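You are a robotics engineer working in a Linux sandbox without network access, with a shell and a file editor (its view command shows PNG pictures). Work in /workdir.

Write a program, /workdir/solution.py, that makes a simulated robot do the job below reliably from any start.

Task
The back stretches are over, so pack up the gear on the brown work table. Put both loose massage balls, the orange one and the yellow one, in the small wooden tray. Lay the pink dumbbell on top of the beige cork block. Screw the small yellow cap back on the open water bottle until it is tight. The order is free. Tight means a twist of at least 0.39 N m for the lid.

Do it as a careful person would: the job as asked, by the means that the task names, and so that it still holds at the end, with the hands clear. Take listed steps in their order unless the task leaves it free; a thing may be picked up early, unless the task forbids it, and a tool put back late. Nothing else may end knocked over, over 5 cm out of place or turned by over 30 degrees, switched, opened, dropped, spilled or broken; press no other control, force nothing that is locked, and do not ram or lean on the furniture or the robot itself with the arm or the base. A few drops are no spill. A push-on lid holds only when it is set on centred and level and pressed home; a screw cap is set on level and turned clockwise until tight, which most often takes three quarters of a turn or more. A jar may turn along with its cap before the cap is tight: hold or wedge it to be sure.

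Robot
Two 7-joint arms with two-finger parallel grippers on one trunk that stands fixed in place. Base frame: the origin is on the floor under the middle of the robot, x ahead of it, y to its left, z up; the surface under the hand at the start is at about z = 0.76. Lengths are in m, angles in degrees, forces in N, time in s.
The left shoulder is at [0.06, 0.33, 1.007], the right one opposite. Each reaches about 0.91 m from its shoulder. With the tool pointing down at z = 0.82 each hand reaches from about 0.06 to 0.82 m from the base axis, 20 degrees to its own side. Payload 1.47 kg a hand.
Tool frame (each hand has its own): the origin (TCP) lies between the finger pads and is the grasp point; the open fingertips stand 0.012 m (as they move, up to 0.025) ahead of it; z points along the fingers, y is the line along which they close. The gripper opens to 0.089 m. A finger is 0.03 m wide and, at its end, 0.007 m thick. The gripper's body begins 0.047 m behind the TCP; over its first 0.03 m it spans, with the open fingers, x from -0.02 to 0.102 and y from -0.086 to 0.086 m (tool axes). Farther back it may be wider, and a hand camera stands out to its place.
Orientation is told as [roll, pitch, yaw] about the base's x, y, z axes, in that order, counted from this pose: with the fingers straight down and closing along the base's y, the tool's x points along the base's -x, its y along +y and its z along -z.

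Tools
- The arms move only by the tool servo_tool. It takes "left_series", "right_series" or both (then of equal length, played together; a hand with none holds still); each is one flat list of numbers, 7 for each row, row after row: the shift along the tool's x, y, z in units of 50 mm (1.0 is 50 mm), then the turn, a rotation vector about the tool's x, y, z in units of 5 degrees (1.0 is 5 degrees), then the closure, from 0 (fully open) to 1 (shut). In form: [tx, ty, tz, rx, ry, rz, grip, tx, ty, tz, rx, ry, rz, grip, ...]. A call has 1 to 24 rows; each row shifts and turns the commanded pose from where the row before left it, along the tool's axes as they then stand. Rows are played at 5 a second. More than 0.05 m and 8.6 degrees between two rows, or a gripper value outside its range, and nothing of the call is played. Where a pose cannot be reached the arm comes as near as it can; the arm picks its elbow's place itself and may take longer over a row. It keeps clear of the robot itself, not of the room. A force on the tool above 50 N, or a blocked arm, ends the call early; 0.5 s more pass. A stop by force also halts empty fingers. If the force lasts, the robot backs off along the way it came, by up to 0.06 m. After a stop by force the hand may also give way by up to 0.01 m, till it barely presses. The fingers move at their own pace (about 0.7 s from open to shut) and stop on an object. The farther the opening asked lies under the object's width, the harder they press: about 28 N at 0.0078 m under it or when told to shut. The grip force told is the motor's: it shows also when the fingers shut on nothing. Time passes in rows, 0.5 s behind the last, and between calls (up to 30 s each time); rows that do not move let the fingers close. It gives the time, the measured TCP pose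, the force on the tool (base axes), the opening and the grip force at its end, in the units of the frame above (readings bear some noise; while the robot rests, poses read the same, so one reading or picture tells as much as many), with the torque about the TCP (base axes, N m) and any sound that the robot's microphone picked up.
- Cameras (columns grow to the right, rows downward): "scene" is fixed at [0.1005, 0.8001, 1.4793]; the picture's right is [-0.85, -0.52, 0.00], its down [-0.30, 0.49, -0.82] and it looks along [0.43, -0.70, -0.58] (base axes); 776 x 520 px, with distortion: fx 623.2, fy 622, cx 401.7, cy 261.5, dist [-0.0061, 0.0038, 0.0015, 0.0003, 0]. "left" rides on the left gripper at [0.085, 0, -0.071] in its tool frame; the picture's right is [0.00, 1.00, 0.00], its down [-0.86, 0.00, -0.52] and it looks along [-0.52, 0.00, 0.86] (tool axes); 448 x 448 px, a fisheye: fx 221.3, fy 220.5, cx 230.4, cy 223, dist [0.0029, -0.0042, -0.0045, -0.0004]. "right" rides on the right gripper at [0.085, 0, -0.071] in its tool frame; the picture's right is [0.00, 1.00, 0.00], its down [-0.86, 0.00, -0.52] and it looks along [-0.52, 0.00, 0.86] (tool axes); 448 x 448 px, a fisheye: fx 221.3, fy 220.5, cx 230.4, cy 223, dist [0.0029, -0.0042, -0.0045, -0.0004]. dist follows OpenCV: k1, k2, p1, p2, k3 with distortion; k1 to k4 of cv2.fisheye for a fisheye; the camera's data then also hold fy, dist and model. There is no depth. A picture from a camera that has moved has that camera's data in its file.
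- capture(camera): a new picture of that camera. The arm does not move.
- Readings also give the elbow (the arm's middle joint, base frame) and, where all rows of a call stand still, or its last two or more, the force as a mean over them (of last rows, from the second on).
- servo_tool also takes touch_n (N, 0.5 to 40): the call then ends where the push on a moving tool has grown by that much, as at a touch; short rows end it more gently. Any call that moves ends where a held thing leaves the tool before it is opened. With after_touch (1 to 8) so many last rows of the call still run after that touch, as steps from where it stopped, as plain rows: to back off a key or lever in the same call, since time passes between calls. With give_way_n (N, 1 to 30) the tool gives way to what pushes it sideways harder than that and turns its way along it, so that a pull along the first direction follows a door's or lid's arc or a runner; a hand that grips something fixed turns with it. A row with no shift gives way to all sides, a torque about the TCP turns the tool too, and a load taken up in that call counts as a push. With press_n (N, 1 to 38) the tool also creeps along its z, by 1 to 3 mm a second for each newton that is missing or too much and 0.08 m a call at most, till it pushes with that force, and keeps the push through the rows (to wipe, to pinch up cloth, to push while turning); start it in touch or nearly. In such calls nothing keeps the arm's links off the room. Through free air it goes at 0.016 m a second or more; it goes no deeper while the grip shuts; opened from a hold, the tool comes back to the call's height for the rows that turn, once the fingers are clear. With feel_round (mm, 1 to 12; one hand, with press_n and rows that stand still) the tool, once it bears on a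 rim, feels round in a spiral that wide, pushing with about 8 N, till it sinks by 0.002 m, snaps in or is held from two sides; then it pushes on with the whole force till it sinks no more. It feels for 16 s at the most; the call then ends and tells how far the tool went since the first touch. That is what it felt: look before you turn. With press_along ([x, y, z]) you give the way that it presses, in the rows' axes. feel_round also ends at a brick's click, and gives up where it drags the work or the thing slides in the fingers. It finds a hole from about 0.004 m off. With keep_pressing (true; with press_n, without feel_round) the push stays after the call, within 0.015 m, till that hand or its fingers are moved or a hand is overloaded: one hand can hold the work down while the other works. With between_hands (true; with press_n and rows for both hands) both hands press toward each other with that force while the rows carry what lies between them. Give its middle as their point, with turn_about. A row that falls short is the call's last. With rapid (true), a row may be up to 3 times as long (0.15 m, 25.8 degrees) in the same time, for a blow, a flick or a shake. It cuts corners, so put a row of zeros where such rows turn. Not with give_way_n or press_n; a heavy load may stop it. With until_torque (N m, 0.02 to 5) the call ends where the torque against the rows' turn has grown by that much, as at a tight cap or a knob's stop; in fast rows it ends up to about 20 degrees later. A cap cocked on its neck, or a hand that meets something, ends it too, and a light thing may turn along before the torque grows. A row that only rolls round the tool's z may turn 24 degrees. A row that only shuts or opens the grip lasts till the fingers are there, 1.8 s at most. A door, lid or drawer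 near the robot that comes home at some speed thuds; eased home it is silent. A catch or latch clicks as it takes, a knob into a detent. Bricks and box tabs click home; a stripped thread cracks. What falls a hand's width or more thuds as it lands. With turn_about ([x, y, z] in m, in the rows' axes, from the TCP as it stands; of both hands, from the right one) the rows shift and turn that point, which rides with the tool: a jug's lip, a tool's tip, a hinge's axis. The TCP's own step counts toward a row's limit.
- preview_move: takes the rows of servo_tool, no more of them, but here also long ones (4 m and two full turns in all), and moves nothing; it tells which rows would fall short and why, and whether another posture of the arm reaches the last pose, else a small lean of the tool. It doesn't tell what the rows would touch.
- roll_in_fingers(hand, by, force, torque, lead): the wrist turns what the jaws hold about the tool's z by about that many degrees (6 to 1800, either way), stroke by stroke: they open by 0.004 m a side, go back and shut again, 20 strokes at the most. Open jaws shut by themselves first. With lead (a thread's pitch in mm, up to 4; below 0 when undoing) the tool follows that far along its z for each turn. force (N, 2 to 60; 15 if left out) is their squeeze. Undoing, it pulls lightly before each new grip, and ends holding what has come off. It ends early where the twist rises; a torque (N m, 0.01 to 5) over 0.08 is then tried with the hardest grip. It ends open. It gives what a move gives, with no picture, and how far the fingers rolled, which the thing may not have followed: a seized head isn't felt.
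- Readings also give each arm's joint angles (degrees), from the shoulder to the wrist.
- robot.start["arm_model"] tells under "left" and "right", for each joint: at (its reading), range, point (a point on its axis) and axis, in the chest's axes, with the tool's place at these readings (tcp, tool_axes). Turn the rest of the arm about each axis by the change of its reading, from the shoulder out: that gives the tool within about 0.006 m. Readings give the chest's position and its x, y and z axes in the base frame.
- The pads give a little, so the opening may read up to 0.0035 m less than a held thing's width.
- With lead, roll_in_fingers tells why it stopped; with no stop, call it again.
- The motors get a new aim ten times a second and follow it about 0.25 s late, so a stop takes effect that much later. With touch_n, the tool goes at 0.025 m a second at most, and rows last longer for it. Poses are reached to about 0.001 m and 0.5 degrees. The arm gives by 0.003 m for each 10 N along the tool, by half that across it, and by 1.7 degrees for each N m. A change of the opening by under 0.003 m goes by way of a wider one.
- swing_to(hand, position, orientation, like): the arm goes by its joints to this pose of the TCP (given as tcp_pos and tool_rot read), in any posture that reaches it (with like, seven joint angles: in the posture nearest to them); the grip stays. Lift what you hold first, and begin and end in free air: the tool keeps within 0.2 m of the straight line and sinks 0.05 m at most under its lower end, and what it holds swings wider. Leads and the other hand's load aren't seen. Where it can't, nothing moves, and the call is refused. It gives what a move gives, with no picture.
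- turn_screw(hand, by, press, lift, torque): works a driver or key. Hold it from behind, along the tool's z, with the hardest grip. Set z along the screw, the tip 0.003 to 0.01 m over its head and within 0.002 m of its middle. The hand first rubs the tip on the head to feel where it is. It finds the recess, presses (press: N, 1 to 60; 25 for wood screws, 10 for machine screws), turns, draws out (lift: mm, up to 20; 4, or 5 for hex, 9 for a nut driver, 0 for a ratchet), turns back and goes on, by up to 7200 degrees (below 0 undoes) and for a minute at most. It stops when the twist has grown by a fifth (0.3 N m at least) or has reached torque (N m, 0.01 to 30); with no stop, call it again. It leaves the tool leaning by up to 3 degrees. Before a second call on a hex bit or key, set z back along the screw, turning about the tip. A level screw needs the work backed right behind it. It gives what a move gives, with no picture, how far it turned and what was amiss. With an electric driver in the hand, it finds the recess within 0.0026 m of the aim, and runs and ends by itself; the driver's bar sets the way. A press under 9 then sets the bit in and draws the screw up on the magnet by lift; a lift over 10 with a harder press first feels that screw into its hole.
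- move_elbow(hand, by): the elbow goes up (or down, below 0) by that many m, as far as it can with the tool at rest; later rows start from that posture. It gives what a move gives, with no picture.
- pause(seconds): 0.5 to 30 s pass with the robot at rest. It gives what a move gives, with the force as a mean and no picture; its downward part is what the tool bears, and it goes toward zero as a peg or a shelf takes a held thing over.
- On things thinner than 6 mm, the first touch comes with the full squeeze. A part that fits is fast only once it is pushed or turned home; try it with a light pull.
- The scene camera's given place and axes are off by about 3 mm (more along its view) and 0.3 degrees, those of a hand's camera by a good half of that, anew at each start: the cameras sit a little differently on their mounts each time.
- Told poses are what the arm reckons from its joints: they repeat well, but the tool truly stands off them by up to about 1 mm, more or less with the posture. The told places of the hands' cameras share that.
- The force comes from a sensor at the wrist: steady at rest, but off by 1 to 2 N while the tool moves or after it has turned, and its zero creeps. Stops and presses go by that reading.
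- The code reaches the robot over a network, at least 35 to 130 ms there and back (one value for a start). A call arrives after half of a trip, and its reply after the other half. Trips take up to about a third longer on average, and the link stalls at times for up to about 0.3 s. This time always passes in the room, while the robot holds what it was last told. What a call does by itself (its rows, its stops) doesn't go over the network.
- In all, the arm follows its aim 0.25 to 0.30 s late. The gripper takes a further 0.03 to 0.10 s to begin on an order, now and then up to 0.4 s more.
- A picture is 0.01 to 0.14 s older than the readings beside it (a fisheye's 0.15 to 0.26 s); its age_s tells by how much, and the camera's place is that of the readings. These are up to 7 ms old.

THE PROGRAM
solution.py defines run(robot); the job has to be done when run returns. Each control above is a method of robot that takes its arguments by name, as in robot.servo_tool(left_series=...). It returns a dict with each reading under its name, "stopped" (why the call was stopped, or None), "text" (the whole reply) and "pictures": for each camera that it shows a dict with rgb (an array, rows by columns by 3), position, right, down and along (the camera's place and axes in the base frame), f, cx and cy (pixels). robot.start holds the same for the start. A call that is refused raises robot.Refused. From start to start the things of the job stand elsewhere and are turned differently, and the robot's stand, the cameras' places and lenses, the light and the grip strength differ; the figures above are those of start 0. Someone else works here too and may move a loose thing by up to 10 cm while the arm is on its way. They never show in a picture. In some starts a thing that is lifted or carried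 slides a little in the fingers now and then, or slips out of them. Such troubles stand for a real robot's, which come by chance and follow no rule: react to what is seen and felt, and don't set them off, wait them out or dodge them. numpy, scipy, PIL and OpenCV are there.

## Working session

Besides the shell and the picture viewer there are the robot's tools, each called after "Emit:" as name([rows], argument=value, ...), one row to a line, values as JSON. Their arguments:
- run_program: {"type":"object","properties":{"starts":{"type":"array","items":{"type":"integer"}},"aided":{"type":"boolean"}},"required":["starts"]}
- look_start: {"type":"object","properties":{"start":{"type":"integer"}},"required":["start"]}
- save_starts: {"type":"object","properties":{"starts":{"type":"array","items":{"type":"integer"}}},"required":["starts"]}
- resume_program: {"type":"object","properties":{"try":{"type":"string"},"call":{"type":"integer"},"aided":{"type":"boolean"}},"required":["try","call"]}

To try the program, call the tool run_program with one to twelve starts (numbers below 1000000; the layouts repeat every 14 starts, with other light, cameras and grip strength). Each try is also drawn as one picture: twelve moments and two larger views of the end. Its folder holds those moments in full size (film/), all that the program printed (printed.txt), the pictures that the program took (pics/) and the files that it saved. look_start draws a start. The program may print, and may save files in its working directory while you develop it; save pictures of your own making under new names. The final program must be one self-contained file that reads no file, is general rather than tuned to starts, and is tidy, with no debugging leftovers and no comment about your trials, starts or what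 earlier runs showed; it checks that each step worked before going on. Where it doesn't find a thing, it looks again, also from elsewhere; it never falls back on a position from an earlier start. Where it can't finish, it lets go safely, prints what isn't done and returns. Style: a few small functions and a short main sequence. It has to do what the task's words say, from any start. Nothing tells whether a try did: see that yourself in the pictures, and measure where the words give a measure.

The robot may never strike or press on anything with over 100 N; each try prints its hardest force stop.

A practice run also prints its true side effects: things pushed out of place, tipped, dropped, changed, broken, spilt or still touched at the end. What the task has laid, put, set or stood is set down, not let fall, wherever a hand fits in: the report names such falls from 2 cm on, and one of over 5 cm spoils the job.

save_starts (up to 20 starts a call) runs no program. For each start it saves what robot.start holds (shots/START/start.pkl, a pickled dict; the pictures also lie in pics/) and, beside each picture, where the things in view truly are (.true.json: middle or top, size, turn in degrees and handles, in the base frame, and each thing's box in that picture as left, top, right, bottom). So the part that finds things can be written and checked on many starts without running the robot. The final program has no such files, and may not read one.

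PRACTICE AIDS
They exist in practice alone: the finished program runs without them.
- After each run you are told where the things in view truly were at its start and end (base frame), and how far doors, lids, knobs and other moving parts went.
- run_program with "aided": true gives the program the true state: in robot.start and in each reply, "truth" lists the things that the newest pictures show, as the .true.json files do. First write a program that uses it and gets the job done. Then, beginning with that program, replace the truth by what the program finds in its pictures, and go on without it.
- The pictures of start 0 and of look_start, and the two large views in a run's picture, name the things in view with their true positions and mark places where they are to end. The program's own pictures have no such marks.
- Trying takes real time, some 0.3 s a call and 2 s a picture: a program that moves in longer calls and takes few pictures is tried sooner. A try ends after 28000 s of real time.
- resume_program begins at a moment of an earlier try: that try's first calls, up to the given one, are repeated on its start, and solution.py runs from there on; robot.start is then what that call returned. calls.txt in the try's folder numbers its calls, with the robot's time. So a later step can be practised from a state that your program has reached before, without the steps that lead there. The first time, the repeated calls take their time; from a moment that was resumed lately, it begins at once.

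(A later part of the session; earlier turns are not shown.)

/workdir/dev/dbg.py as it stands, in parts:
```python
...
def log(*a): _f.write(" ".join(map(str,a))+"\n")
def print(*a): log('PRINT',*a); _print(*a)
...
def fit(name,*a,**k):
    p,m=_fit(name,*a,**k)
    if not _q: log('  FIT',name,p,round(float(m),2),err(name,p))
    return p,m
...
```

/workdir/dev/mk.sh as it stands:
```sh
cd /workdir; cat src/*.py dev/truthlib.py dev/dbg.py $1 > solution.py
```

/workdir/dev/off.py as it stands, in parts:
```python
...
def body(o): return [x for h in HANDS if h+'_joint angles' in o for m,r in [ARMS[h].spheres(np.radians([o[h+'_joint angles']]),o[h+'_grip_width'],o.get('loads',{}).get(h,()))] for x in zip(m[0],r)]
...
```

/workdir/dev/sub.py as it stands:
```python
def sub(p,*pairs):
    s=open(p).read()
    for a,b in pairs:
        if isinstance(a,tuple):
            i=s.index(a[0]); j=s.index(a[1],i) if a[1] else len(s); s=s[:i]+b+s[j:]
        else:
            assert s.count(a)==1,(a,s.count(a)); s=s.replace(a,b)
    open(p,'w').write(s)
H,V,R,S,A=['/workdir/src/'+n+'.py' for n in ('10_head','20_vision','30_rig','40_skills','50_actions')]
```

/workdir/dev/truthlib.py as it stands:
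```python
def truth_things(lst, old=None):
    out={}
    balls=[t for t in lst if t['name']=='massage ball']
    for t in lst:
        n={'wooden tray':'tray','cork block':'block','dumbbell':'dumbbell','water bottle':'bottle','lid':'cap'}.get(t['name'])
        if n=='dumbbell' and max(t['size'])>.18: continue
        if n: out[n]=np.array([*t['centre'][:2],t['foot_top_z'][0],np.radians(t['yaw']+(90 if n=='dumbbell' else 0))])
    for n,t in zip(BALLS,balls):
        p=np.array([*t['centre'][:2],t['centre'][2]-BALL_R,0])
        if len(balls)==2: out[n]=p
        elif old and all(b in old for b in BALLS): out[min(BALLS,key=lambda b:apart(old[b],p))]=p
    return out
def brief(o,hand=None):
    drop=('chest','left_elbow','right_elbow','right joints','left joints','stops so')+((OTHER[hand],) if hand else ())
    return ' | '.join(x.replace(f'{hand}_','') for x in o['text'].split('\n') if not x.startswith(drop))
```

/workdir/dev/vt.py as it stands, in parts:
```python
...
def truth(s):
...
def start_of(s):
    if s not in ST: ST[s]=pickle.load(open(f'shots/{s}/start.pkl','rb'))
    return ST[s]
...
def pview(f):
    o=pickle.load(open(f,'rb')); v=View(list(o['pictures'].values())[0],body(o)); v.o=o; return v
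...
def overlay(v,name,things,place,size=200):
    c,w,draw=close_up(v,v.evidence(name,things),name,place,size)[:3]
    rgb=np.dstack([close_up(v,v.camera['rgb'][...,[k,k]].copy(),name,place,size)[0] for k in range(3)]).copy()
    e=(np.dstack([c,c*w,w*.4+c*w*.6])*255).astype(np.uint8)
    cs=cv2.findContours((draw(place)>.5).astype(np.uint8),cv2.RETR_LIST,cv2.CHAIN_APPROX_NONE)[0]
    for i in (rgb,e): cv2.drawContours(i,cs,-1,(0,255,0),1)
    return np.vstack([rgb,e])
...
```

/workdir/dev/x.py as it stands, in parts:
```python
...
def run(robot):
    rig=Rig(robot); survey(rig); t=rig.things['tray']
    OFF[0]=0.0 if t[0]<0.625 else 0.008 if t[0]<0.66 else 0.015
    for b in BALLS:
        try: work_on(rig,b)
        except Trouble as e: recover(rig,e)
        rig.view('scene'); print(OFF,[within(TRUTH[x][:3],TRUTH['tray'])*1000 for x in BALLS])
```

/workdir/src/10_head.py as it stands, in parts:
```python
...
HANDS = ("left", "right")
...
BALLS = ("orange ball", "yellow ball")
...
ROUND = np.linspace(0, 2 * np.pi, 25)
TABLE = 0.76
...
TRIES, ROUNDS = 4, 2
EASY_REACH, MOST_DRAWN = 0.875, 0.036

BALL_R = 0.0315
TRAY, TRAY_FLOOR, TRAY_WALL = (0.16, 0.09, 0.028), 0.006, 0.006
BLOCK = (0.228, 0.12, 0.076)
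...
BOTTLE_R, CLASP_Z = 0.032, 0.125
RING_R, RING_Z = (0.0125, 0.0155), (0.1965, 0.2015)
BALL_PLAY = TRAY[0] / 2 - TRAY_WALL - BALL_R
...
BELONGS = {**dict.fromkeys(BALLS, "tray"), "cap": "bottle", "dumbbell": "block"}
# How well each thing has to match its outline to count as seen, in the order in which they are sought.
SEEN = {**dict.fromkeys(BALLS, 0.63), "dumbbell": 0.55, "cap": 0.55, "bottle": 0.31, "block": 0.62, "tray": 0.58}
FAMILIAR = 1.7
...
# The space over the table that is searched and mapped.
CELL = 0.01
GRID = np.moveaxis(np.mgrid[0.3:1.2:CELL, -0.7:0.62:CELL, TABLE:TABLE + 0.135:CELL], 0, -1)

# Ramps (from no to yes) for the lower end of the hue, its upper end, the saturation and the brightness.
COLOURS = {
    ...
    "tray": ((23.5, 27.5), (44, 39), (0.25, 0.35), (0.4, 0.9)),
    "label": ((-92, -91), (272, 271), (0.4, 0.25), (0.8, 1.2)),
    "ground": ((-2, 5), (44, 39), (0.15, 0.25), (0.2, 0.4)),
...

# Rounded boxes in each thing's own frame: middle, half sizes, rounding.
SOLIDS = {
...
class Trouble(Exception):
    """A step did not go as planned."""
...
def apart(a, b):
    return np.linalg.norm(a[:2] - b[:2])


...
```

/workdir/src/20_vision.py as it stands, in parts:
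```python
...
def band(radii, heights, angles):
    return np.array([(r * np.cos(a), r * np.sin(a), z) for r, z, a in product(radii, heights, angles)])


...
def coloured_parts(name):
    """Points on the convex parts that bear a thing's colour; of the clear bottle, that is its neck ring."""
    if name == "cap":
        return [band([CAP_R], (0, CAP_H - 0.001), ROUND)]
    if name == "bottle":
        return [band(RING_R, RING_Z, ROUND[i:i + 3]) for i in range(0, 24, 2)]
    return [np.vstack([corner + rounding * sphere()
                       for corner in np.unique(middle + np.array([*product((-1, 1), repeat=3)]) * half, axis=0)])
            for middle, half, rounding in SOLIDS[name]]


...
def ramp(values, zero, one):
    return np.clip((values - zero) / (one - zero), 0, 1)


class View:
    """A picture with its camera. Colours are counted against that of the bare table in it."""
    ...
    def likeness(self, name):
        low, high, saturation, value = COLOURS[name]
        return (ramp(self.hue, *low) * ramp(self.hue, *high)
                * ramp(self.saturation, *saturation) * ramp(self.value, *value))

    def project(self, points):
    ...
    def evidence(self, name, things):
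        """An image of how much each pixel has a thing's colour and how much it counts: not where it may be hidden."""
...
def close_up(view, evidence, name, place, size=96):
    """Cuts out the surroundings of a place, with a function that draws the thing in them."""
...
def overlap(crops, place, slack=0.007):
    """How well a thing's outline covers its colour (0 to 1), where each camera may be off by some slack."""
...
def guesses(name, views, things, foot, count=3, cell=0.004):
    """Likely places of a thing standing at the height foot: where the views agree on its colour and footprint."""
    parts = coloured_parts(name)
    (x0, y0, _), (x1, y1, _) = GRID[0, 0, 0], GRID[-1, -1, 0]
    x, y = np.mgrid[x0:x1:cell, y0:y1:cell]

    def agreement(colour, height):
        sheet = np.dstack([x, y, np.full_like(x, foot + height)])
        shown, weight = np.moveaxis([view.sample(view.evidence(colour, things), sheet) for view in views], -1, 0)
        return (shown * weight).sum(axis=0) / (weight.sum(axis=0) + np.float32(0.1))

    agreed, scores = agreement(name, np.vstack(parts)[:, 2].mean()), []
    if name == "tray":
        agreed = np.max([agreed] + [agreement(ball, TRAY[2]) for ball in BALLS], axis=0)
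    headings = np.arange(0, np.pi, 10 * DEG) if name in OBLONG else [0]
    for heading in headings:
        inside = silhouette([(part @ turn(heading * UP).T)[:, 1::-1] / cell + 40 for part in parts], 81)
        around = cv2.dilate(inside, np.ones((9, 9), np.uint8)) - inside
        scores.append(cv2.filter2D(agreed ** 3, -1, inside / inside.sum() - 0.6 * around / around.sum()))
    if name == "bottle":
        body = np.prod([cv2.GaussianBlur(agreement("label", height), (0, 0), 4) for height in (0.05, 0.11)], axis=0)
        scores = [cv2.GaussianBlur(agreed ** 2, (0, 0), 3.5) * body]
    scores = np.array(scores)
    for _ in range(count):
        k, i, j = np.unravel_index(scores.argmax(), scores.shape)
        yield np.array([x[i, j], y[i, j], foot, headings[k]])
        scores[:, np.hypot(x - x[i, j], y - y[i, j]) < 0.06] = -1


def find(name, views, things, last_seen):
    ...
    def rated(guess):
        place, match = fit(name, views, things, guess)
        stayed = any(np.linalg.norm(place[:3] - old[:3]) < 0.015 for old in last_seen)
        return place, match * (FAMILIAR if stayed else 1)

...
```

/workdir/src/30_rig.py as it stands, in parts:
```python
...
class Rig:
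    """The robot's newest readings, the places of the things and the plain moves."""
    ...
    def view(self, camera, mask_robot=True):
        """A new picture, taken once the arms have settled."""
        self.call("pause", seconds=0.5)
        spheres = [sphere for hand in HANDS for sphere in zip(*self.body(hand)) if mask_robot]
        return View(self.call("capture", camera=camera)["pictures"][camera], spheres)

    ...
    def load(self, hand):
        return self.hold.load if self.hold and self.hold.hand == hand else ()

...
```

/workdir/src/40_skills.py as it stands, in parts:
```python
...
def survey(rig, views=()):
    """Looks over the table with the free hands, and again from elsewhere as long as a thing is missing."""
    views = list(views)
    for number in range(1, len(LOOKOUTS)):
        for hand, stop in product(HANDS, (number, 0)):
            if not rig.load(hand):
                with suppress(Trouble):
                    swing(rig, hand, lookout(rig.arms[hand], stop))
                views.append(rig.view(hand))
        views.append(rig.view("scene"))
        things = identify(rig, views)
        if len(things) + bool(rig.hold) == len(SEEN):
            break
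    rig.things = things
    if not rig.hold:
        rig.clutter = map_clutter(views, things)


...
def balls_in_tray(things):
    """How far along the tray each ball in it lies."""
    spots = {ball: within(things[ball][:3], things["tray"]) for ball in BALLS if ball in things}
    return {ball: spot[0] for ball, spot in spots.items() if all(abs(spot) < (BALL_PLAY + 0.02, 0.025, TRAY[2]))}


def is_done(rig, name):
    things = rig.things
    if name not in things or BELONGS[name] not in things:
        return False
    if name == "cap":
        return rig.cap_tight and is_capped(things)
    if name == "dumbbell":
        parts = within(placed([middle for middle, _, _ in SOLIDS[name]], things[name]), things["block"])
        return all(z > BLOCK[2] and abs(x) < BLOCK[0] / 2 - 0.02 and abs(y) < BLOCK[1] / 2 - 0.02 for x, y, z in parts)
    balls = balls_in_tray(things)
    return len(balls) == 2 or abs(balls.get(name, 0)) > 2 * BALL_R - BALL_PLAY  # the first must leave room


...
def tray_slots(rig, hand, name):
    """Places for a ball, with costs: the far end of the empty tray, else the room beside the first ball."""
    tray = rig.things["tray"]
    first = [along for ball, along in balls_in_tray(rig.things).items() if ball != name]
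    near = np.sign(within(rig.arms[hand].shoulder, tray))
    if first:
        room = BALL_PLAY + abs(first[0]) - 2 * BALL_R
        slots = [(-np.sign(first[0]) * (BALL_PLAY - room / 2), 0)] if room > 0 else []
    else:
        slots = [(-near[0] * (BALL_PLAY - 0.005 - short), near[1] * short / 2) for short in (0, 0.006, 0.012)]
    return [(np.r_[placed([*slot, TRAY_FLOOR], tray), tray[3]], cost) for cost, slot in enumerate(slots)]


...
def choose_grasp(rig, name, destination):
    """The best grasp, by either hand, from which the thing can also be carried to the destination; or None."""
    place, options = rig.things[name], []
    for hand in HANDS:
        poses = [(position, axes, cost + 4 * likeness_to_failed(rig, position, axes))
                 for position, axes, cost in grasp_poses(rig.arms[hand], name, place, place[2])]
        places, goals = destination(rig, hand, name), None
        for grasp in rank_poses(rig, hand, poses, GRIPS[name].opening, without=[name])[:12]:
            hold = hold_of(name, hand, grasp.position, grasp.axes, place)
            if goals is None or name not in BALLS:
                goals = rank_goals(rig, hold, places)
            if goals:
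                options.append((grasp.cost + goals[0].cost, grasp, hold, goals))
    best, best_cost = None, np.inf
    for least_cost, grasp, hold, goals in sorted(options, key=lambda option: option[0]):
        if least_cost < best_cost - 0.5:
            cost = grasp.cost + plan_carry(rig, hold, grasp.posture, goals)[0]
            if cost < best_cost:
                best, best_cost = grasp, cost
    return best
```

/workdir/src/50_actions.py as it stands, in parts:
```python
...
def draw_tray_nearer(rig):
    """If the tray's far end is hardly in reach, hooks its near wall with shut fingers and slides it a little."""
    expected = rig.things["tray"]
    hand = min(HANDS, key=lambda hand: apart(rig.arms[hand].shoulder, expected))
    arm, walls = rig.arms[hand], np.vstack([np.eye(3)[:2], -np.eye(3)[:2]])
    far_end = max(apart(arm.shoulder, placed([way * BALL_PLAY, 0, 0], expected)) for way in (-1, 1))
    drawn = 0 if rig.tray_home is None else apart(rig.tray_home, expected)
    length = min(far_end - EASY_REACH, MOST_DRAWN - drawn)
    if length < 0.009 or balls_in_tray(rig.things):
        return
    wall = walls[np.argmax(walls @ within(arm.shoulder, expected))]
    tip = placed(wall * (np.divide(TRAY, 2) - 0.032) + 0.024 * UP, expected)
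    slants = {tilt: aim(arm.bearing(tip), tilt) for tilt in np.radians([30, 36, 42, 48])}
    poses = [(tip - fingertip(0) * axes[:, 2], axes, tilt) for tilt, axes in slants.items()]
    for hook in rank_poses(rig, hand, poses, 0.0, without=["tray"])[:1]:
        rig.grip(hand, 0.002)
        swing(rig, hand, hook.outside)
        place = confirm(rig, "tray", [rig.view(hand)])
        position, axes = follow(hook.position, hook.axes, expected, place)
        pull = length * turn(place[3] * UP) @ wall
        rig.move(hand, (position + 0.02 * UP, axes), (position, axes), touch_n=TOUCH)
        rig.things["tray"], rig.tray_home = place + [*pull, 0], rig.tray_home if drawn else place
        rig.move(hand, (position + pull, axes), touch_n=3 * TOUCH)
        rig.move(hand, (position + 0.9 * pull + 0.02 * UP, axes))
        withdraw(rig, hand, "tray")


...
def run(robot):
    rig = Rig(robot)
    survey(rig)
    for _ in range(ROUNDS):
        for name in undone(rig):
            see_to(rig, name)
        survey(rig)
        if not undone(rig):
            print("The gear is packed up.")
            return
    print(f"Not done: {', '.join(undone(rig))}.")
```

View /workdir/dev/m.png

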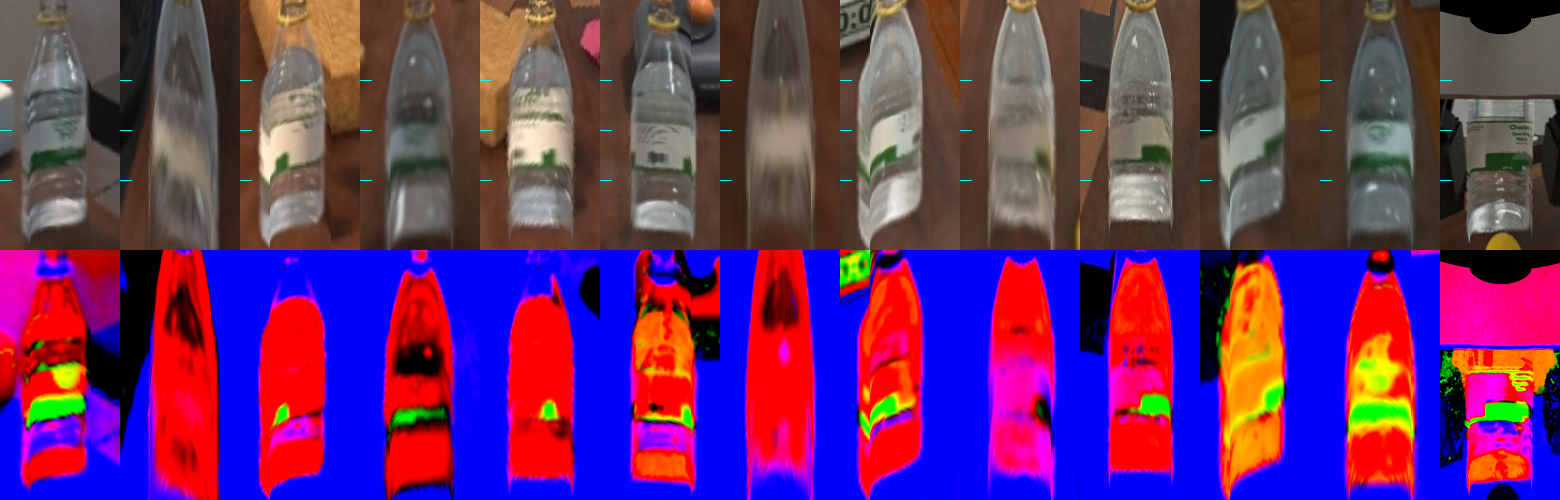

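```bash
cd /workdir && cat > dev/e.py <<'EOF'
exec(open('dev/sub.py').read())
sub(H,('"label": ((-92, -91), (272, 271), (0.4, 0.25), (0.8, 1.2)),','"bottle body": ((-92, -91), (272, 271), (0.4, 0.25), (0.6, 1.0)),'))
sub(V,('''    if name == "bottle":
        return [band(RING_R''','''    if name == "bottle body":
        return [np.vstack([band([BOTTLE_R], (0, 0.145), ROUND), band(RING_R, RING_Z[:1], ROUND)])]
    if name == "bottle":
        return [band(RING_R'''),
('''        body = np.prod([cv2.GaussianBlur(agreement("label", height), (0, 0), 4) for height in (0.05, 0.11)], axis=0)
        scores = [cv2.GaussianBlur(agreed ** 2, (0, 0), 3.5) * body]''','''        low, high = (cv2.GaussianBlur(agreement("bottle body", height), (0, 0), 4) for height in (0.05, 0.11))
        scores = [cv2.GaussianBlur(agreed ** 2, (0, 0), 3.5) * low * high]'''))
EOF
python3 dev/e.py; cat > dev/t.py <<'EOF'
exec(open('dev/off.py').read())
from multiprocessing import Pool
cv2.setNumThreads(1)
def one(run):
    fs=sorted(glob.glob(f'{run}/p*.pkl'))
    vs=[pview(f) for f in fs[:5]]; T=truth(int(run.split('start')[1])%14)
    things={k:v for k,v in T.items() if k in BELONGS}; out=''
    for g in guesses('bottle',vs,things,TABLE,5):
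        p,m=fit('bottle',vs,things,g)
        b=overlap([close_up(v,v.evidence('bottle body',things),'bottle body',p) for v in vs],p)
        p2,b2=fit('bottle body',vs,things,p)
        out+=f' [{apart(p,T["bottle"])*1000:3.0f} {m:.2f} {b:.2f} {b2:.2f} {apart(p2,T["bottle"])*1000:3.0f}]'
    return run[5:]+out
runs=glob.glob('runs/02[2356]_*')
with Pool(6) as p: print('\n'.join(p.map(one,sorted(runs))))
EOF
nproc; OMP_NUM_THREADS=1 timeout 550 python3 dev/t.py
```

```text
2
022_start14 [  2 0.44 0.74 0.74   2] [805 0.14 0.32 0.33 787] [728 0.17 0.23 0.26 733] [755 0.16 0.33 0.40 723] [677 0.21 0.18 0.22 713]
022_start15 [  2 0.56 0.74 0.73   5] [689 0.25 0.39 0.43 671] [690 0.20 0.24 0.25 730] [796 0.03 0.25 0.29 742] [730 0.05 0.19 0.27 738]
022_start16 [  2 0.48 0.59 0.59   6] [674 0.17 0.30 0.40 635] [635 0.14 0.26 0.27 682] [775 0.07 0.24 0.28 721] [673 0.14 0.24 0.26 689]
022_start17 [  2 0.48 0.68 0.68   0] [727 0.23 0.26 0.25 750] [768 0.17 0.36 0.42 740] [775 0.06 0.18 0.26 772] [809 0.03 0.23 0.28 757]
022_start18 [  5 0.39 0.66 0.66   5] [721 0.21 0.31 0.33 759] [806 0.18 0.32 0.39 773] [791 0.20 0.23 0.28 812] [894 0.07 0.21 0.31 831]
022_start19 [  2 0.53 0.64 0.63   4] [749 0.26 0.27 0.31 713] [754 0.16 0.33 0.44 710] [746 0.15 0.18 0.26 759] [809 0.06 0.24 0.28 761]
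022_start20 [551 0.21 0.33 0.46 511] [  2 0.47 0.48 0.46  12] [562 0.16 0.24 0.27 590] [674 0.05 0.24 0.30 621] [535 0.08 0.26 0.45 508]
022_start21 [  5 0.34 0.70 0.70   2] [805 0.24 0.33 0.44 765] [759 0.20 0.25 0.26 781] [ 66 0.16 0.28 0.63  17] [848 0.07 0.24 0.30 793]
022_start23 [  1 0.50 0.64 0.64   2] [606 0.18 0.26 0.32 640] [580 0.19 0.23 0.28 603] [686 0.09 0.22 0.31 629] [563 0.20 0.31 0.42 527]
022_start24 [435 0.25 0.27 0.31 402] [  1 0.46 0.80 0.80   1] [442 0.16 0.40 0.46 415] [412 0.18 0.20 0.27 431] [328 0.10 0.20 0.29 379]
022_start25 [  4 0.39 0.72 0.72   4] [336 0.22 0.29 0.30 367] [388 0.16 0.35 0.45 346] [367 0.16 0.22 0.28 386] [472 0.04 0.23 0.28 411]
022_start27 [  3 0.52 0.58 0.57   5] [530 0.18 0.28 0.36 493] [541 0.16 0.22 0.24 563] [761 0.22 0.12 0.18 749] [559 0.07 0.19 0.30 500]
023_start11 [  1 0.49 0.75 0.75   0] [378 0.23 0.33 0.42 347] [371 0.19 0.25 0.27 398] [476 0.04 0.24 0.29 428] [403 0.09 0.15 0.26 403]
023_start17 [  2 0.46 0.68 0.68   1] [728 0.22 0.26 0.25 745] [766 0.18 0.36 0.42 739] [775 0.07 0.18 0.26 770] [816 0.03 0.23 0.27 769]
023_start22 [  5 0.52 0.73 0.73   4] [792 0.24 0.34 0.44 756] [772 0.20 0.23 0.26 797] [880 0.03 0.25 0.29 823] [810 0.08 0.15 0.24 830]
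023_start26 [  4 0.55 0.83 0.82   3] [624 0.24 0.34 0.42 594] [617 0.20 0.23 0.25 655] [504 0.25 0.10 0.11 526] [644 0.09 0.17 0.23 658]
023_start3 [  3 0.50 0.81 0.81   2] [785 0.24 0.34 0.48 743] [730 0.20 0.24 0.26 738] [821 0.06 0.22 0.30 761] [703 0.07 0.32 0.45 738]
023_start30 [  3 0.52 0.61 0.61   3] [665 0.24 0.31 0.34 653] [674 0.18 0.34 0.44 637] [670 0.15 0.20 0.28 694] [751 0.02 0.27 0.32 697]
025_start142 [  4 0.43 0.73 0.74   4] [666 0.22 0.25 0.28 694] [659 0.21 0.32 0.38 631] [768 0.06 0.24 0.31 712] [708 0.09 0.18 0.27 709]
025_start145 [  2 0.48 0.71 0.73   3] [745 0.16 0.28 0.43 702] [736 0.14 0.20 0.27 743] [846 0.07 0.22 0.26 799] [807 0.14 0.23 0.26 786]
025_start146 [613 0.21 0.33 0.33 613] [ 10 0.26 0.41 0.41  10] [554 0.16 0.31 0.39 522] [653 0.06 0.26 0.29 609] [570 0.15 0.20 0.24 594]
025_start147 [ 10 0.31 0.71 0.70   1] [855 0.13 0.23 0.32 797] [797 0.21 0.32 0.38 766] [763 0.18 0.25 0.29 773] [ 50 0.13 0.36 0.69   4]
025_start149 [  1 0.55 0.59 0.59   2] [605 0.22 0.29 0.32 579] [579 0.14 0.20 0.29 598] [608 0.12 0.29 0.29 644] [562 0.15 0.32 0.35 538]
025_start151 [  2 0.40 0.68 0.68   4] [389 0.19 0.35 0.43 347] [380 0.15 0.21 0.28 401] [287 0.22 0.26 0.33 345] [479 0.05 0.23 0.25 431]
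026_start10 [403 0.29 0.33 0.33 405] [  1 0.39 0.71 0.72   2] [416 0.16 0.19 0.25 438] [444 0.16 0.33 0.37 420] [460 0.08 0.26 0.34 413]
026_start7 [  4 0.37 0.76 0.77   2] [808 0.24 0.32 0.46 765] [765 0.19 0.24 0.25 786] [ 65 0.18 0.31 0.69  17] [ 54 0.19 0.23 0.78   2]
026_start8 [  3 0.58 0.70 0.70   1] [777 0.21 0.35 0.43 747] [771 0.18 0.24 0.28 794] [873 0.09 0.23 0.31 817] [699 0.12 0.26 0.40 742]
```

```bash
cd /workdir && cat > dev/t2.py <<'EOF'
exec(open('dev/off.py').read())
run='runs/025_start146'
fs=sorted(glob.glob(f'{run}/p*.pkl')); T=truth(6); things={k:v for k,v in T.items() if k in BELONGS}
st=start_of(146); S=[View(c,body(st)) for c in st['pictures'].values()]
for vs in ([pview(f) for f in fs[:10]],[pview(f) for f in fs[:15]],S+[pview(f) for f in fs[:5]]):
    out=''
    for g in guesses('bottle',vs,things,TABLE,3):
        p,m=fit('bottle',vs,things,g); p,m=fit('bottle',vs,things,p)
        b=overlap([close_up(v,v.evidence('bottle body',things),'bottle body',p) for v in vs],p)
        p2,b2=fit('bottle body',vs,things,p)
        out+=f' [{apart(p,T["bottle"])*1000:3.0f} {m:.2f} {b:.2f} {b2:.2f} {apart(p2,T["bottle"])*1000:3.0f}]'
    print(out)
vs=S+[pview(f) for f in fs[:10]]
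cv2.imwrite('dev/m.png',np.hstack([overlay(v,'bottle body',things,T['bottle'],130) for v in vs])[...,::-1])
EOF
echo
```

```text
(no output)
```

Emit:
save_starts(starts=[142,145,146,147,149,151])

```text
shots/142: start.pkl, pics/000_scene.true.json, pics/000_right.true.json, pics/000_left.true.json
shots/145: start.pkl, pics/000_scene.true.json, pics/000_right.true.json, pics/000_left.true.json
shots/146: start.pkl, pics/000_scene.true.json, pics/000_right.true.json, pics/000_left.true.json
shots/147: start.pkl, pics/000_scene.true.json, pics/000_right.true.json, pics/000_left.true.json
shots/149: start.pkl, pics/000_scene.true.json, pics/000_right.true.json, pics/000_left.true.json
shots/151: start.pkl, pics/000_scene.true.json, pics/000_right.true.json, pics/000_left.true.json
```

```bash
cd /workdir && timeout 400 python3 dev/t2.py
```

```text
 [614 0.29 0.33 0.36 593] [  4 0.27 0.41 0.42   5] [548 0.19 0.32 0.41 515]
 [615 0.28 0.33 0.36 599] [  4 0.27 0.44 0.44   4] [547 0.17 0.29 0.38 518]
 [614 0.22 0.33 0.35 597] [  2 0.35 0.43 0.44   4] [532 0.22 0.15 0.30 590]
```

View /workdir/dev/m.png

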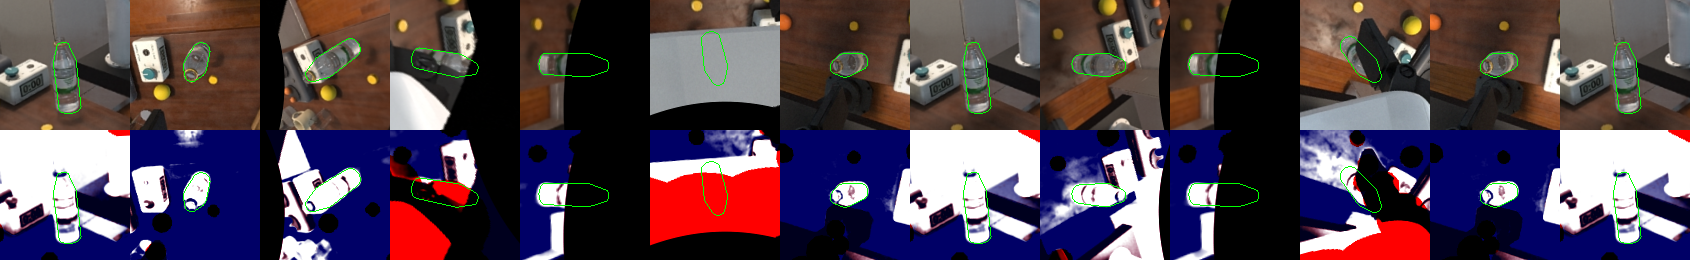

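```bash
cd /workdir && cat > dev/e.py <<'EOF'
exec(open('dev/sub.py').read())
sub(H,('CELL = 0.01\n','CELL, SEARCH_RADIUS = 0.01, 1.0\n'),("0.875, 0.036","0.872, 0.04"))
sub(V,("    scores = np.array(scores)\n","    scores = np.where(np.hypot(x, y) < SEARCH_RADIUS, scores, -1)\n"),
("""        stayed = any(""","""        if name == "bottle":
            body = [close_up(view, view.evidence("bottle body", things), "bottle body", place) for view in views]
            match = (match + overlap(body, place)) / 2
        stayed = any("""))
sub(S,("(BALL_PLAY - room / 2)","(BALL_PLAY - room / 3)"),
("""    place, options = rig.things[name], []
""","""    place, options = rig.things[name], []
    floor = TABLE + TRAY[2] if name in BALLS and name in balls_in_tray(rig.things) else place[2]
"""),("name, place, place[2])]","name, place, floor)]"))
sub(A,("length < 0.009","length < 0.007"),("""    rig = Rig(robot)
    survey(rig)
""","""    rig = Rig(robot)
    survey(rig, [rig.view(hand) for hand in HANDS])
"""))
EOF
python3 dev/e.py; ls runs/024_start145/pics | grep png | tail -32 | tr '\n' ' '; cat dev/mont.py
```

```text
147_right.png 149_scene.png 154_left.png 157_left.png 159_right.png 164_left.png 168_left.png 171_right.png 174_right.png 177_scene.png 183_left.png 186_left.png 192_left.png 195_left.png 197_right.png 201_right.png 204_right.png 206_scene.png 209_left.png 215_left.png 219_left.png 221_right.png 226_left.png 229_left.png 233_right.png 236_right.png 238_scene.png 241_left.png 244_left.png 247_right.png 251_right.png 253_scene.png import sys,pickle,numpy as np
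from PIL import Image, ImageDraw
def load(f):
    if f.endswith('.pkl'):
        return Image.fromarray(list(pickle.load(open(f,'rb'))['pictures'].values())[0]['rgb'])
    return Image.open(f).convert('RGB')
def mont(ims,cols,out,scale=1,names=None):
    ims=[Image.fromarray(i) if isinstance(i,np.ndarray) else i for i in ims]
    ims=[i.resize((int(i.width*scale),int(i.height*scale)),Image.LANCZOS) for i in ims]
    w=max(i.width for i in ims);h=max(i.height for i in ims)
    M=Image.new('RGB',(w*cols,h*((len(ims)+cols-1)//cols)))
    for k,i in enumerate(ims):
        M.paste(i,(w*(k%cols),h*(k//cols)))
        if names: ImageDraw.Draw(M).text((w*(k%cols)+3,h*(k//cols)+3),str(names[k]),fill=(0,255,255))
    M.save(out)
if __name__=='__main__':
    mont([load(f) for f in sys.argv[3:]],int(sys.argv[1]),'/workdir/dev/m.png',float(sys.argv[2]),[f.split('/')[-1] for f in sys.argv[3:]])
```

```bash
cd /workdir/runs/024_start145/pics && python3 ../../../dev/mont.py 4 0.75 149_scene.png 154_left.png 183_left.png 192_left.png 206_scene.png 209_left.png 215_left.png 253_scene.png; python3 - <<'EOF'
from PIL import Image
i=Image.open('/workdir/dev/m.png'); i.resize((i.width*3//4,i.height*3//4)).save('/workdir/dev/m.png')
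EOF
```

```text
(no output)
```

View /workdir/dev/m.png

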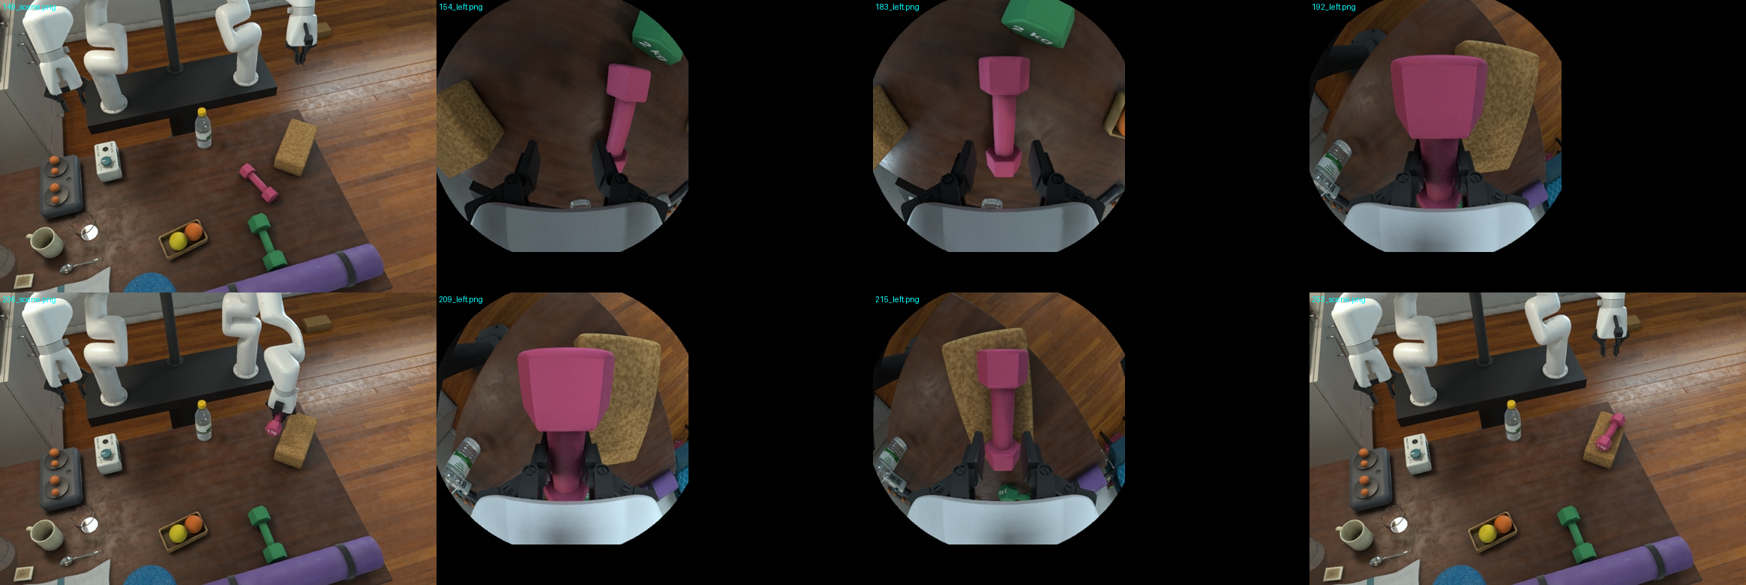

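```bash
cd /workdir && cat >> dev/off.py <<'EOF'
def jview(f):
    c=json.load(open(f+'.json')); c['rgb']=cv2.imread(f+'.png')[...,::-1].copy(); return View(c,[])
EOF
cat > dev/t.py <<'EOF'
exec(open('dev/off.py').read())
vs=[jview('runs/024_start145/pics/'+n) for n in ('192_left','215_left','253_scene')]+[pview('runs/'+f+'.pkl') for f in ('025_start149/p146','025_start146/p006','025_start147/p014','025_start146/p014','025_start151/p014')]
rows=[]
for v in vs:
    ims=[v.camera['rgb'][...,::-1],cv2.applyColorMap(np.uint8(ramp(v.hue,20,40)*255),cv2.COLORMAP_JET),cv2.applyColorMap(np.uint8(ramp(v.saturation,.4,.9)*255),cv2.COLORMAP_JET),cv2.cvtColor(np.uint8(v.likeness('block')*255),cv2.COLOR_GRAY2BGR)]
    rows.append(np.vstack([cv2.resize(i,(210,210),interpolation=cv2.INTER_AREA) for i in ims]))
cv2.imwrite('dev/m.png',np.hstack(rows))
EOF
timeout 200 python3 dev/t.py
```

```text
(no output)
```

View /workdir/dev/m.png

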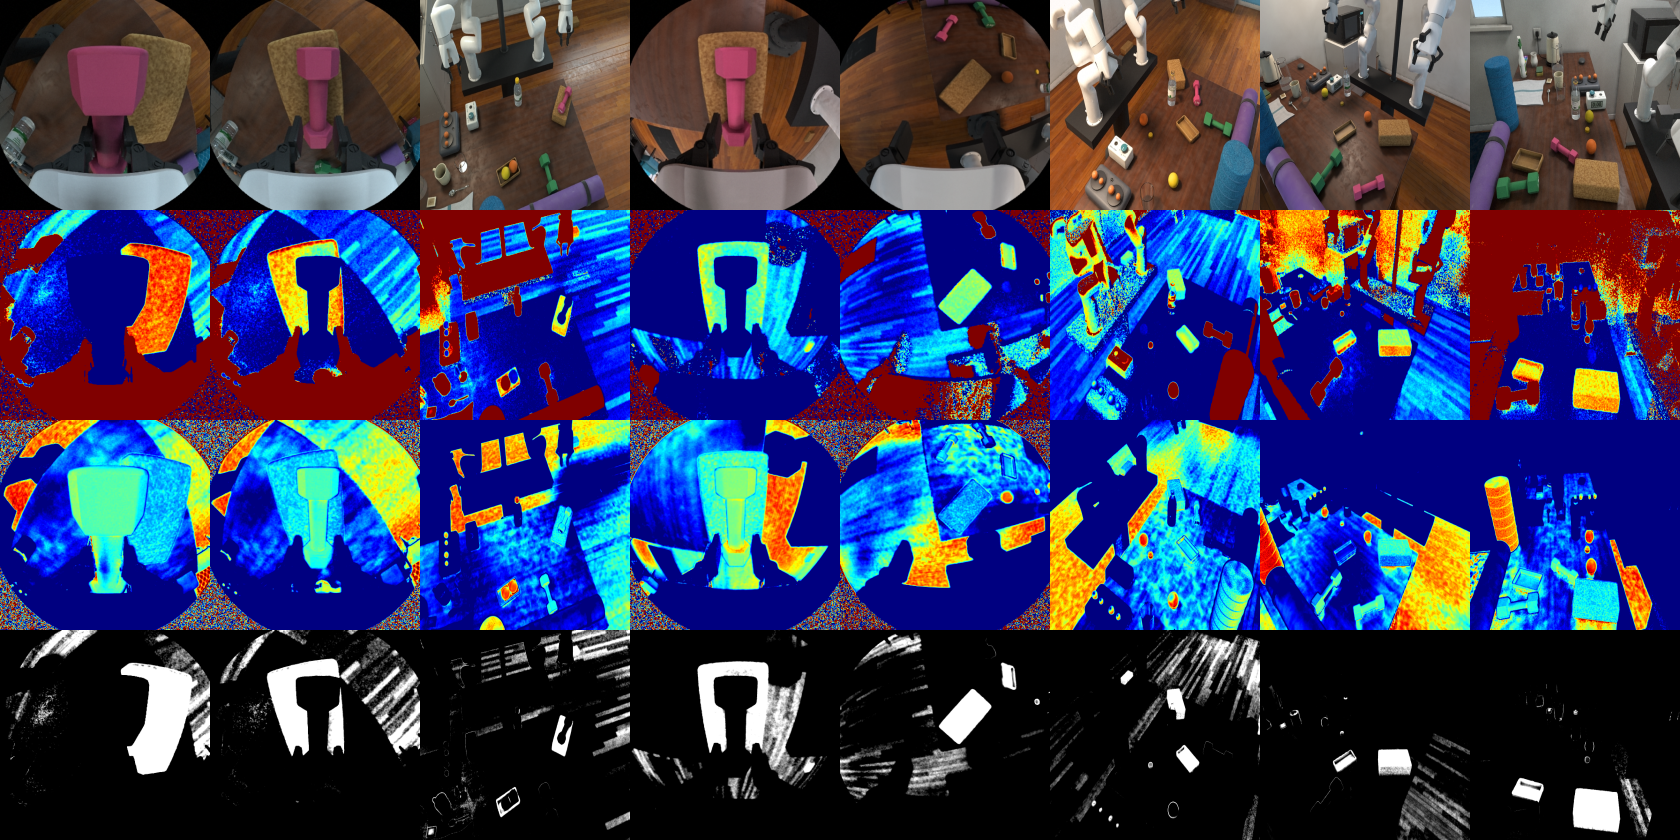

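```bash
cd /workdir && cat > dev/e.py <<'EOF'
exec(open('dev/sub.py').read())
s=open(H).read(); a=s.index('# Ramps (from'); b=s.index('# Rounded boxes')
s=s[:a]+'''# Ramps (from no to yes) that a pixel's hue, saturation and brightness have to pass.
COLOURS = {
    "orange ball": ([(8, 13), (38, 32)], [(0.64, 0.74)], [(0.7, 1.2)]),
    "yellow ball": ([(33, 40), (75, 66)], [(0.35, 0.55)], [(0.5, 0.9)]),
    "cap": ([(30, 38), (72, 64)], [(0.3, 0.5)], [(0.5, 0.9)]),
    "bottle": ([(28, 36), (72, 64)], [(0.25, 0.5)], [(0.7, 1.2)]),
    "bottle body": ([], [(0.4, 0.25)], [(0.6, 1.0)]),
    "dumbbell": ([(-42, -32), (2, -6)], [(0.3, 0.45)], [(0.4, 0.7)]),
    "block": ([(24, 28), (44, 39)], [(0.28, 0.38), (0.75, 0.66)], [(0.6, 1.0)]),
    "tray": ([(23.5, 27.5), (44, 39)], [(0.25, 0.35)], [(0.4, 0.9)]),
    "ground": ([(-2, 5), (44, 39)], [(0.15, 0.25)], [(0.2, 0.4)]),
}

'''+s[b:]
open(H,'w').write(s)
sub(V,('''        low, high, saturation, value = COLOURS[name]
        return (ramp(self.hue, *low) * ramp(self.hue, *high)
                * ramp(self.saturation, *saturation) * ramp(self.value, *value))
''','''        channels = zip((self.hue, self.saturation, self.value), COLOURS[name])
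        return np.prod([ramp(channel, *ends) for channel, ramps in channels for ends in ramps], axis=0)
'''))
EOF
python3 dev/e.py; cat > dev/t.py <<'EOF'
exec(open('dev/off.py').read())
import re
cases=[]
for run in sorted(glob.glob('runs/02[2356]_*')):
    n=None
    for l in open(run+'/log.txt'):
        if ' capture ' in l: n=int(l.split()[0])
        if 'FIT block' in l: cases.append(f'{run}/p{n:03d}.pkl')
vs=[pview(f) for f in cases]
for up in [(2,1.9),(.75,.66),(.72,.62)]:
  for lo in [(24,28),(25.5,29)]:
    COLOURS['block'][1][1]=up; COLOURS['block'][0][0]=lo; R=[]
    for v in vs:
        o=v.o; th=dict(o['things'])
        if 'dumbbell' in o['T']: th['dumbbell']=o['T']['dumbbell']
        p,m=fit('block',[v],th,th['block']); t=o['T']['block']
        R.append((apart(p,t)*1000,abs(np.degrees((p[3]-t[3]+np.pi/2)%np.pi-np.pi/2)),m))
    print(up,lo,len(R),*[np.percentile(np.array(R)[:,i],[0,50,90,100]) for i in range(3)])
EOF
timeout 500 python3 dev/t.py
```

```text
(2, 1.9) (24, 28) 40 [ 0.31  2.02  4.7  13.56] [0.   0.34 1.49 9.79] [0.42 0.78 0.82 0.86]
(2, 1.9) (25.5, 29) 40 [ 0.14  2.54  6.03 15.64] [0.02 0.3  0.79 0.93] [0.43 0.75 0.82 0.83]
(0.75, 0.66) (24, 28) 40 [0.3  2.29 4.43 5.33] [0.01 0.33 0.61 1.88] [0.44 0.79 0.83 0.83]
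(0.75, 0.66) (25.5, 29) 40 [ 0.29  2.6   6.07 16.95] [0.01 0.32 0.88 1.48] [0.42 0.76 0.82 0.83]
(0.72, 0.62) (24, 28) 40 [0.29 2.67 4.83 9.06] [0.   0.3  0.66 1.34] [0.46 0.77 0.83 0.86]
(0.72, 0.62) (25.5, 29) 40 [ 0.32  2.82  7.77 16.74] [0.02 0.41 0.79 1.55] [0.35 0.74 0.82 0.86]
```

```bash
cd /workdir && cat > dev/e.py <<'EOF'
exec(open('dev/sub.py').read())
sub(S,("    return len(balls) == 2 or abs(balls.get(name, 0)) > 2 * BALL_R - BALL_PLAY  # the first must leave room\n",
"    return len(balls) == 2 or room_beside(balls.get(name, 0)) > 0.002\n"),
("def is_done(",'''def room_beside(along):
    """The play that a ball lying so far along the tray leaves for the other one."""
    return BALL_PLAY + abs(along) - 2 * BALL_R


def is_done('''),
("room = BALL_PLAY + abs(first[0]) - 2 * BALL_R","room = room_beside(first[0])"))
sub(A,("""    if not rig.hold:
        if name in BALLS:
""","""    if name in BALLS and any(room_beside(along) <= 0 for ball, along in balls_in_tray(rig.things).items()
                             if ball != name):
        raise Trouble(f"there is no room for the {name}")
    if not rig.hold:
        if name in BALLS:
"""))
EOF
python3 dev/e.py; cat > dev/sv.py <<'EOF'
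# survey matches: true vs best false
exec(open('dev/off.py').read())
from multiprocessing import Pool
cv2.setNumThreads(1)
def rate(name,vs,things,g):
    p,m=fit(name,vs,things,g)
    if name=='bottle': m=(m+overlap([close_up(v,v.evidence('bottle body',things),'bottle body',p) for v in vs],p))/2
    return p,m
def one(run):
    s=int(run.split('start')[1]); fs=sorted(glob.glob(f'{run}/p*.pkl'))
    if int(run[5:8])<27: st=start_of(s); vs=[View(st['pictures'][h],body(st)) for h in HANDS]+[pview(f) for f in fs[:5]]
    else: vs=[pview(f) for f in fs[:7]]
    T=truth(s%14); things={}; out=''
    for name in SEEN:
        feet=[TABLE]+[TABLE+BLOCK[2]]*(name in BELONGS)
        c=[rate(name,vs,things,g) for foot in feet for g in guesses(name,vs,things,foot)]
        t=T[name]
        good=[x for x in c if np.linalg.norm(x[0][:3]-t[:3])<.03]; bad=[x[1] for x in c if np.linalg.norm(x[0][:3]-t[:3])>=.03]
        g=rate(name,vs,things,max(good,key=lambda x:x[1])[0]) if good else (t,0); things[name]=g[0]
        out+=f' {name[:3]} {g[1]:.2f}/{max(bad+[0]):.2f}({apart(g[0],t)*1000:.0f})'
    return run[5:]+out.replace('0.','.')
with Pool(2) as p:
    for l in p.imap(one,sys.argv[1:]): print(l,flush=True)
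EOF
OMP_NUM_THREADS=1 timeout 570 python3 dev/sv.py runs/022_* runs/025_* runs/026_* runs/023_start{3,11,22,26,30}
```

```text
022_start14 ora .81/.44(2) yel .81/.36(2) dum .79/.28(2) cap .76/.25(2) bot .62/.20(2) blo .92/.00(2) tra .89/.00(2)
022_start15 ora .87/.43(2) yel .82/.36(2) dum .77/.33(3) cap .77/.29(2) bot .66/.20(2) blo .92/.00(4) tra .90/.00(2)
022_start16 ora .84/.41(2) yel .85/.25(1) dum .84/.25(1) cap .82/.29(1) bot .57/.23(3) blo .92/.00(2) tra .88/.00(3)
022_start17 ora .84/.43(1) yel .78/.31(3) dum .79/.28(2) cap .75/.31(2) bot .62/.25(1) blo .90/.00(1) tra .85/.00(2)
022_start18 ora .85/.46(1) yel .86/.34(3) dum .85/.28(3) cap .85/.24(1) bot .55/.23(1) blo .92/.00(3) tra .90/.00(4)
022_start19 ora .84/.44(1) yel .82/.31(1) dum .80/.27(2) cap .77/.27(1) bot .61/.19(2) blo .93/.00(2) tra .90/.00(2)
022_start20 ora .85/.44(1) yel .84/.33(2) dum .84/.34(3) cap .83/.23(0) bot .49/.24(0) blo .92/.00(2) tra .89/.00(1)
022_start21 ora .79/.48(1) yel .83/.29(1) dum .77/.29(4) cap .82/.30(1) bot .55/.24(2) blo .88/.00(4) tra .91/.00(4)
022_start23 ora .77/.49(3) yel .87/.30(1) dum .84/.28(2) cap .77/.27(1) bot .59/.20(1) blo .90/.00(2) tra .90/.00(0)
022_start24 ora .81/.51(1) yel .82/.33(2) dum .81/.24(2) cap .83/.24(2) bot .58/.24(2) blo .93/.53(1) tra .91/.00(2)
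022_start25 ora .84/.50(0) yel .87/.35(2) dum .83/.28(1) cap .83/.25(1) bot .51/.24(4) blo .91/.00(1) tra .91/.00(2)
022_start27 ora .78/.45(1) yel .83/.31(4) dum .81/.23(2) cap .81/.23(3) bot .54/.20(2) blo .93/.00(2) tra .91/.00(3)
025_start142 ora .85/.47(1) yel .87/.36(2) dum .86/.37(1) cap .85/.23(1) bot .62/.19(2) blo .92/.00(3) tra .92/.00(2)
025_start145 ora .81/.47(1) yel .82/.30(1) dum .78/.24(3) cap .78/.35(1) bot .64/.19(2) blo .89/.00(3) tra .89/.00(4)
025_start146 ora .85/.40(2) yel .85/.33(1) dum .82/.23(1) cap .85/.24(1) bot .40/.22(2) blo .92/.00(0) tra .88/.00(2)
025_start147 ora .74/.46(3) yel .87/.25(0) dum .82/.28(1) cap .84/.21(1) bot .53/.22(7) blo .88/.00(3) tra .91/.00(1)
025_start149 ora .78/.47(1) yel .85/.32(2) dum .83/.29(2) cap .70/.29(0) bot .56/.22(3) blo .91/.00(2) tra .92/.00(3)
025_start151 ora .83/.49(0) yel .88/.31(0) dum .84/.27(3) cap .85/.32(0) bot .49/.24(0) blo .92/.00(1) tra .91/.00(2)
026_start10 ora .78/.43(1) yel .85/.27(2) dum .85/.24(4) cap .84/.26(2) bot .54/.21(1) blo .91/.48(3) tra .90/.00(3)
026_start7 ora .86/.46(1) yel .83/.31(2) dum .79/.30(3) cap .83/.31(1) bot .60/.24(2) blo .84/.00(4) tra .91/.00(3)
026_start8 ora .82/.56(3) yel .85/.38(2) dum .81/.29(1) cap .85/.26(2) bot .67/.23(2) blo .91/.00(3) tra .91/.00(1)
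023_start3 ora .87/.50(1) yel .83/.36(1) dum .81/.27(1) cap .81/.32(0) bot .66/.22(2) blo .90/.00(2) tra .90/.00(1)
023_start11 ora .80/.48(3) yel .86/.36(1) dum .81/.32(6) cap .83/.23(2) bot .52/.25(1) blo .94/.00(4) tra .89/.00(4)
023_start22 ora .84/.40(1) yel .83/.37(3) dum .81/.33(3) cap .83/.23(0) bot .62/.20(1) blo .93/.00(1) tra .91/.00(1)
023_start26 ora .82/.42(2) yel .81/.29(3) dum .76/.24(4) cap .71/.26(1) bot .63/.21(2) blo .90/.00(2) tra .91/.00(3)
023_start30 ora .86/.46(2) yel .86/.32(1) dum .85/.28(0) cap .86/.26(1) bot .59/.24(1) blo .94/.00(1) tra .91/.00(1)
```

```bash
cd /workdir && sed -i 's/"bottle": 0.31/"bottle": 0.32/' src/10_head.py && sh dev/mk.sh
```

```text
(no output)
```

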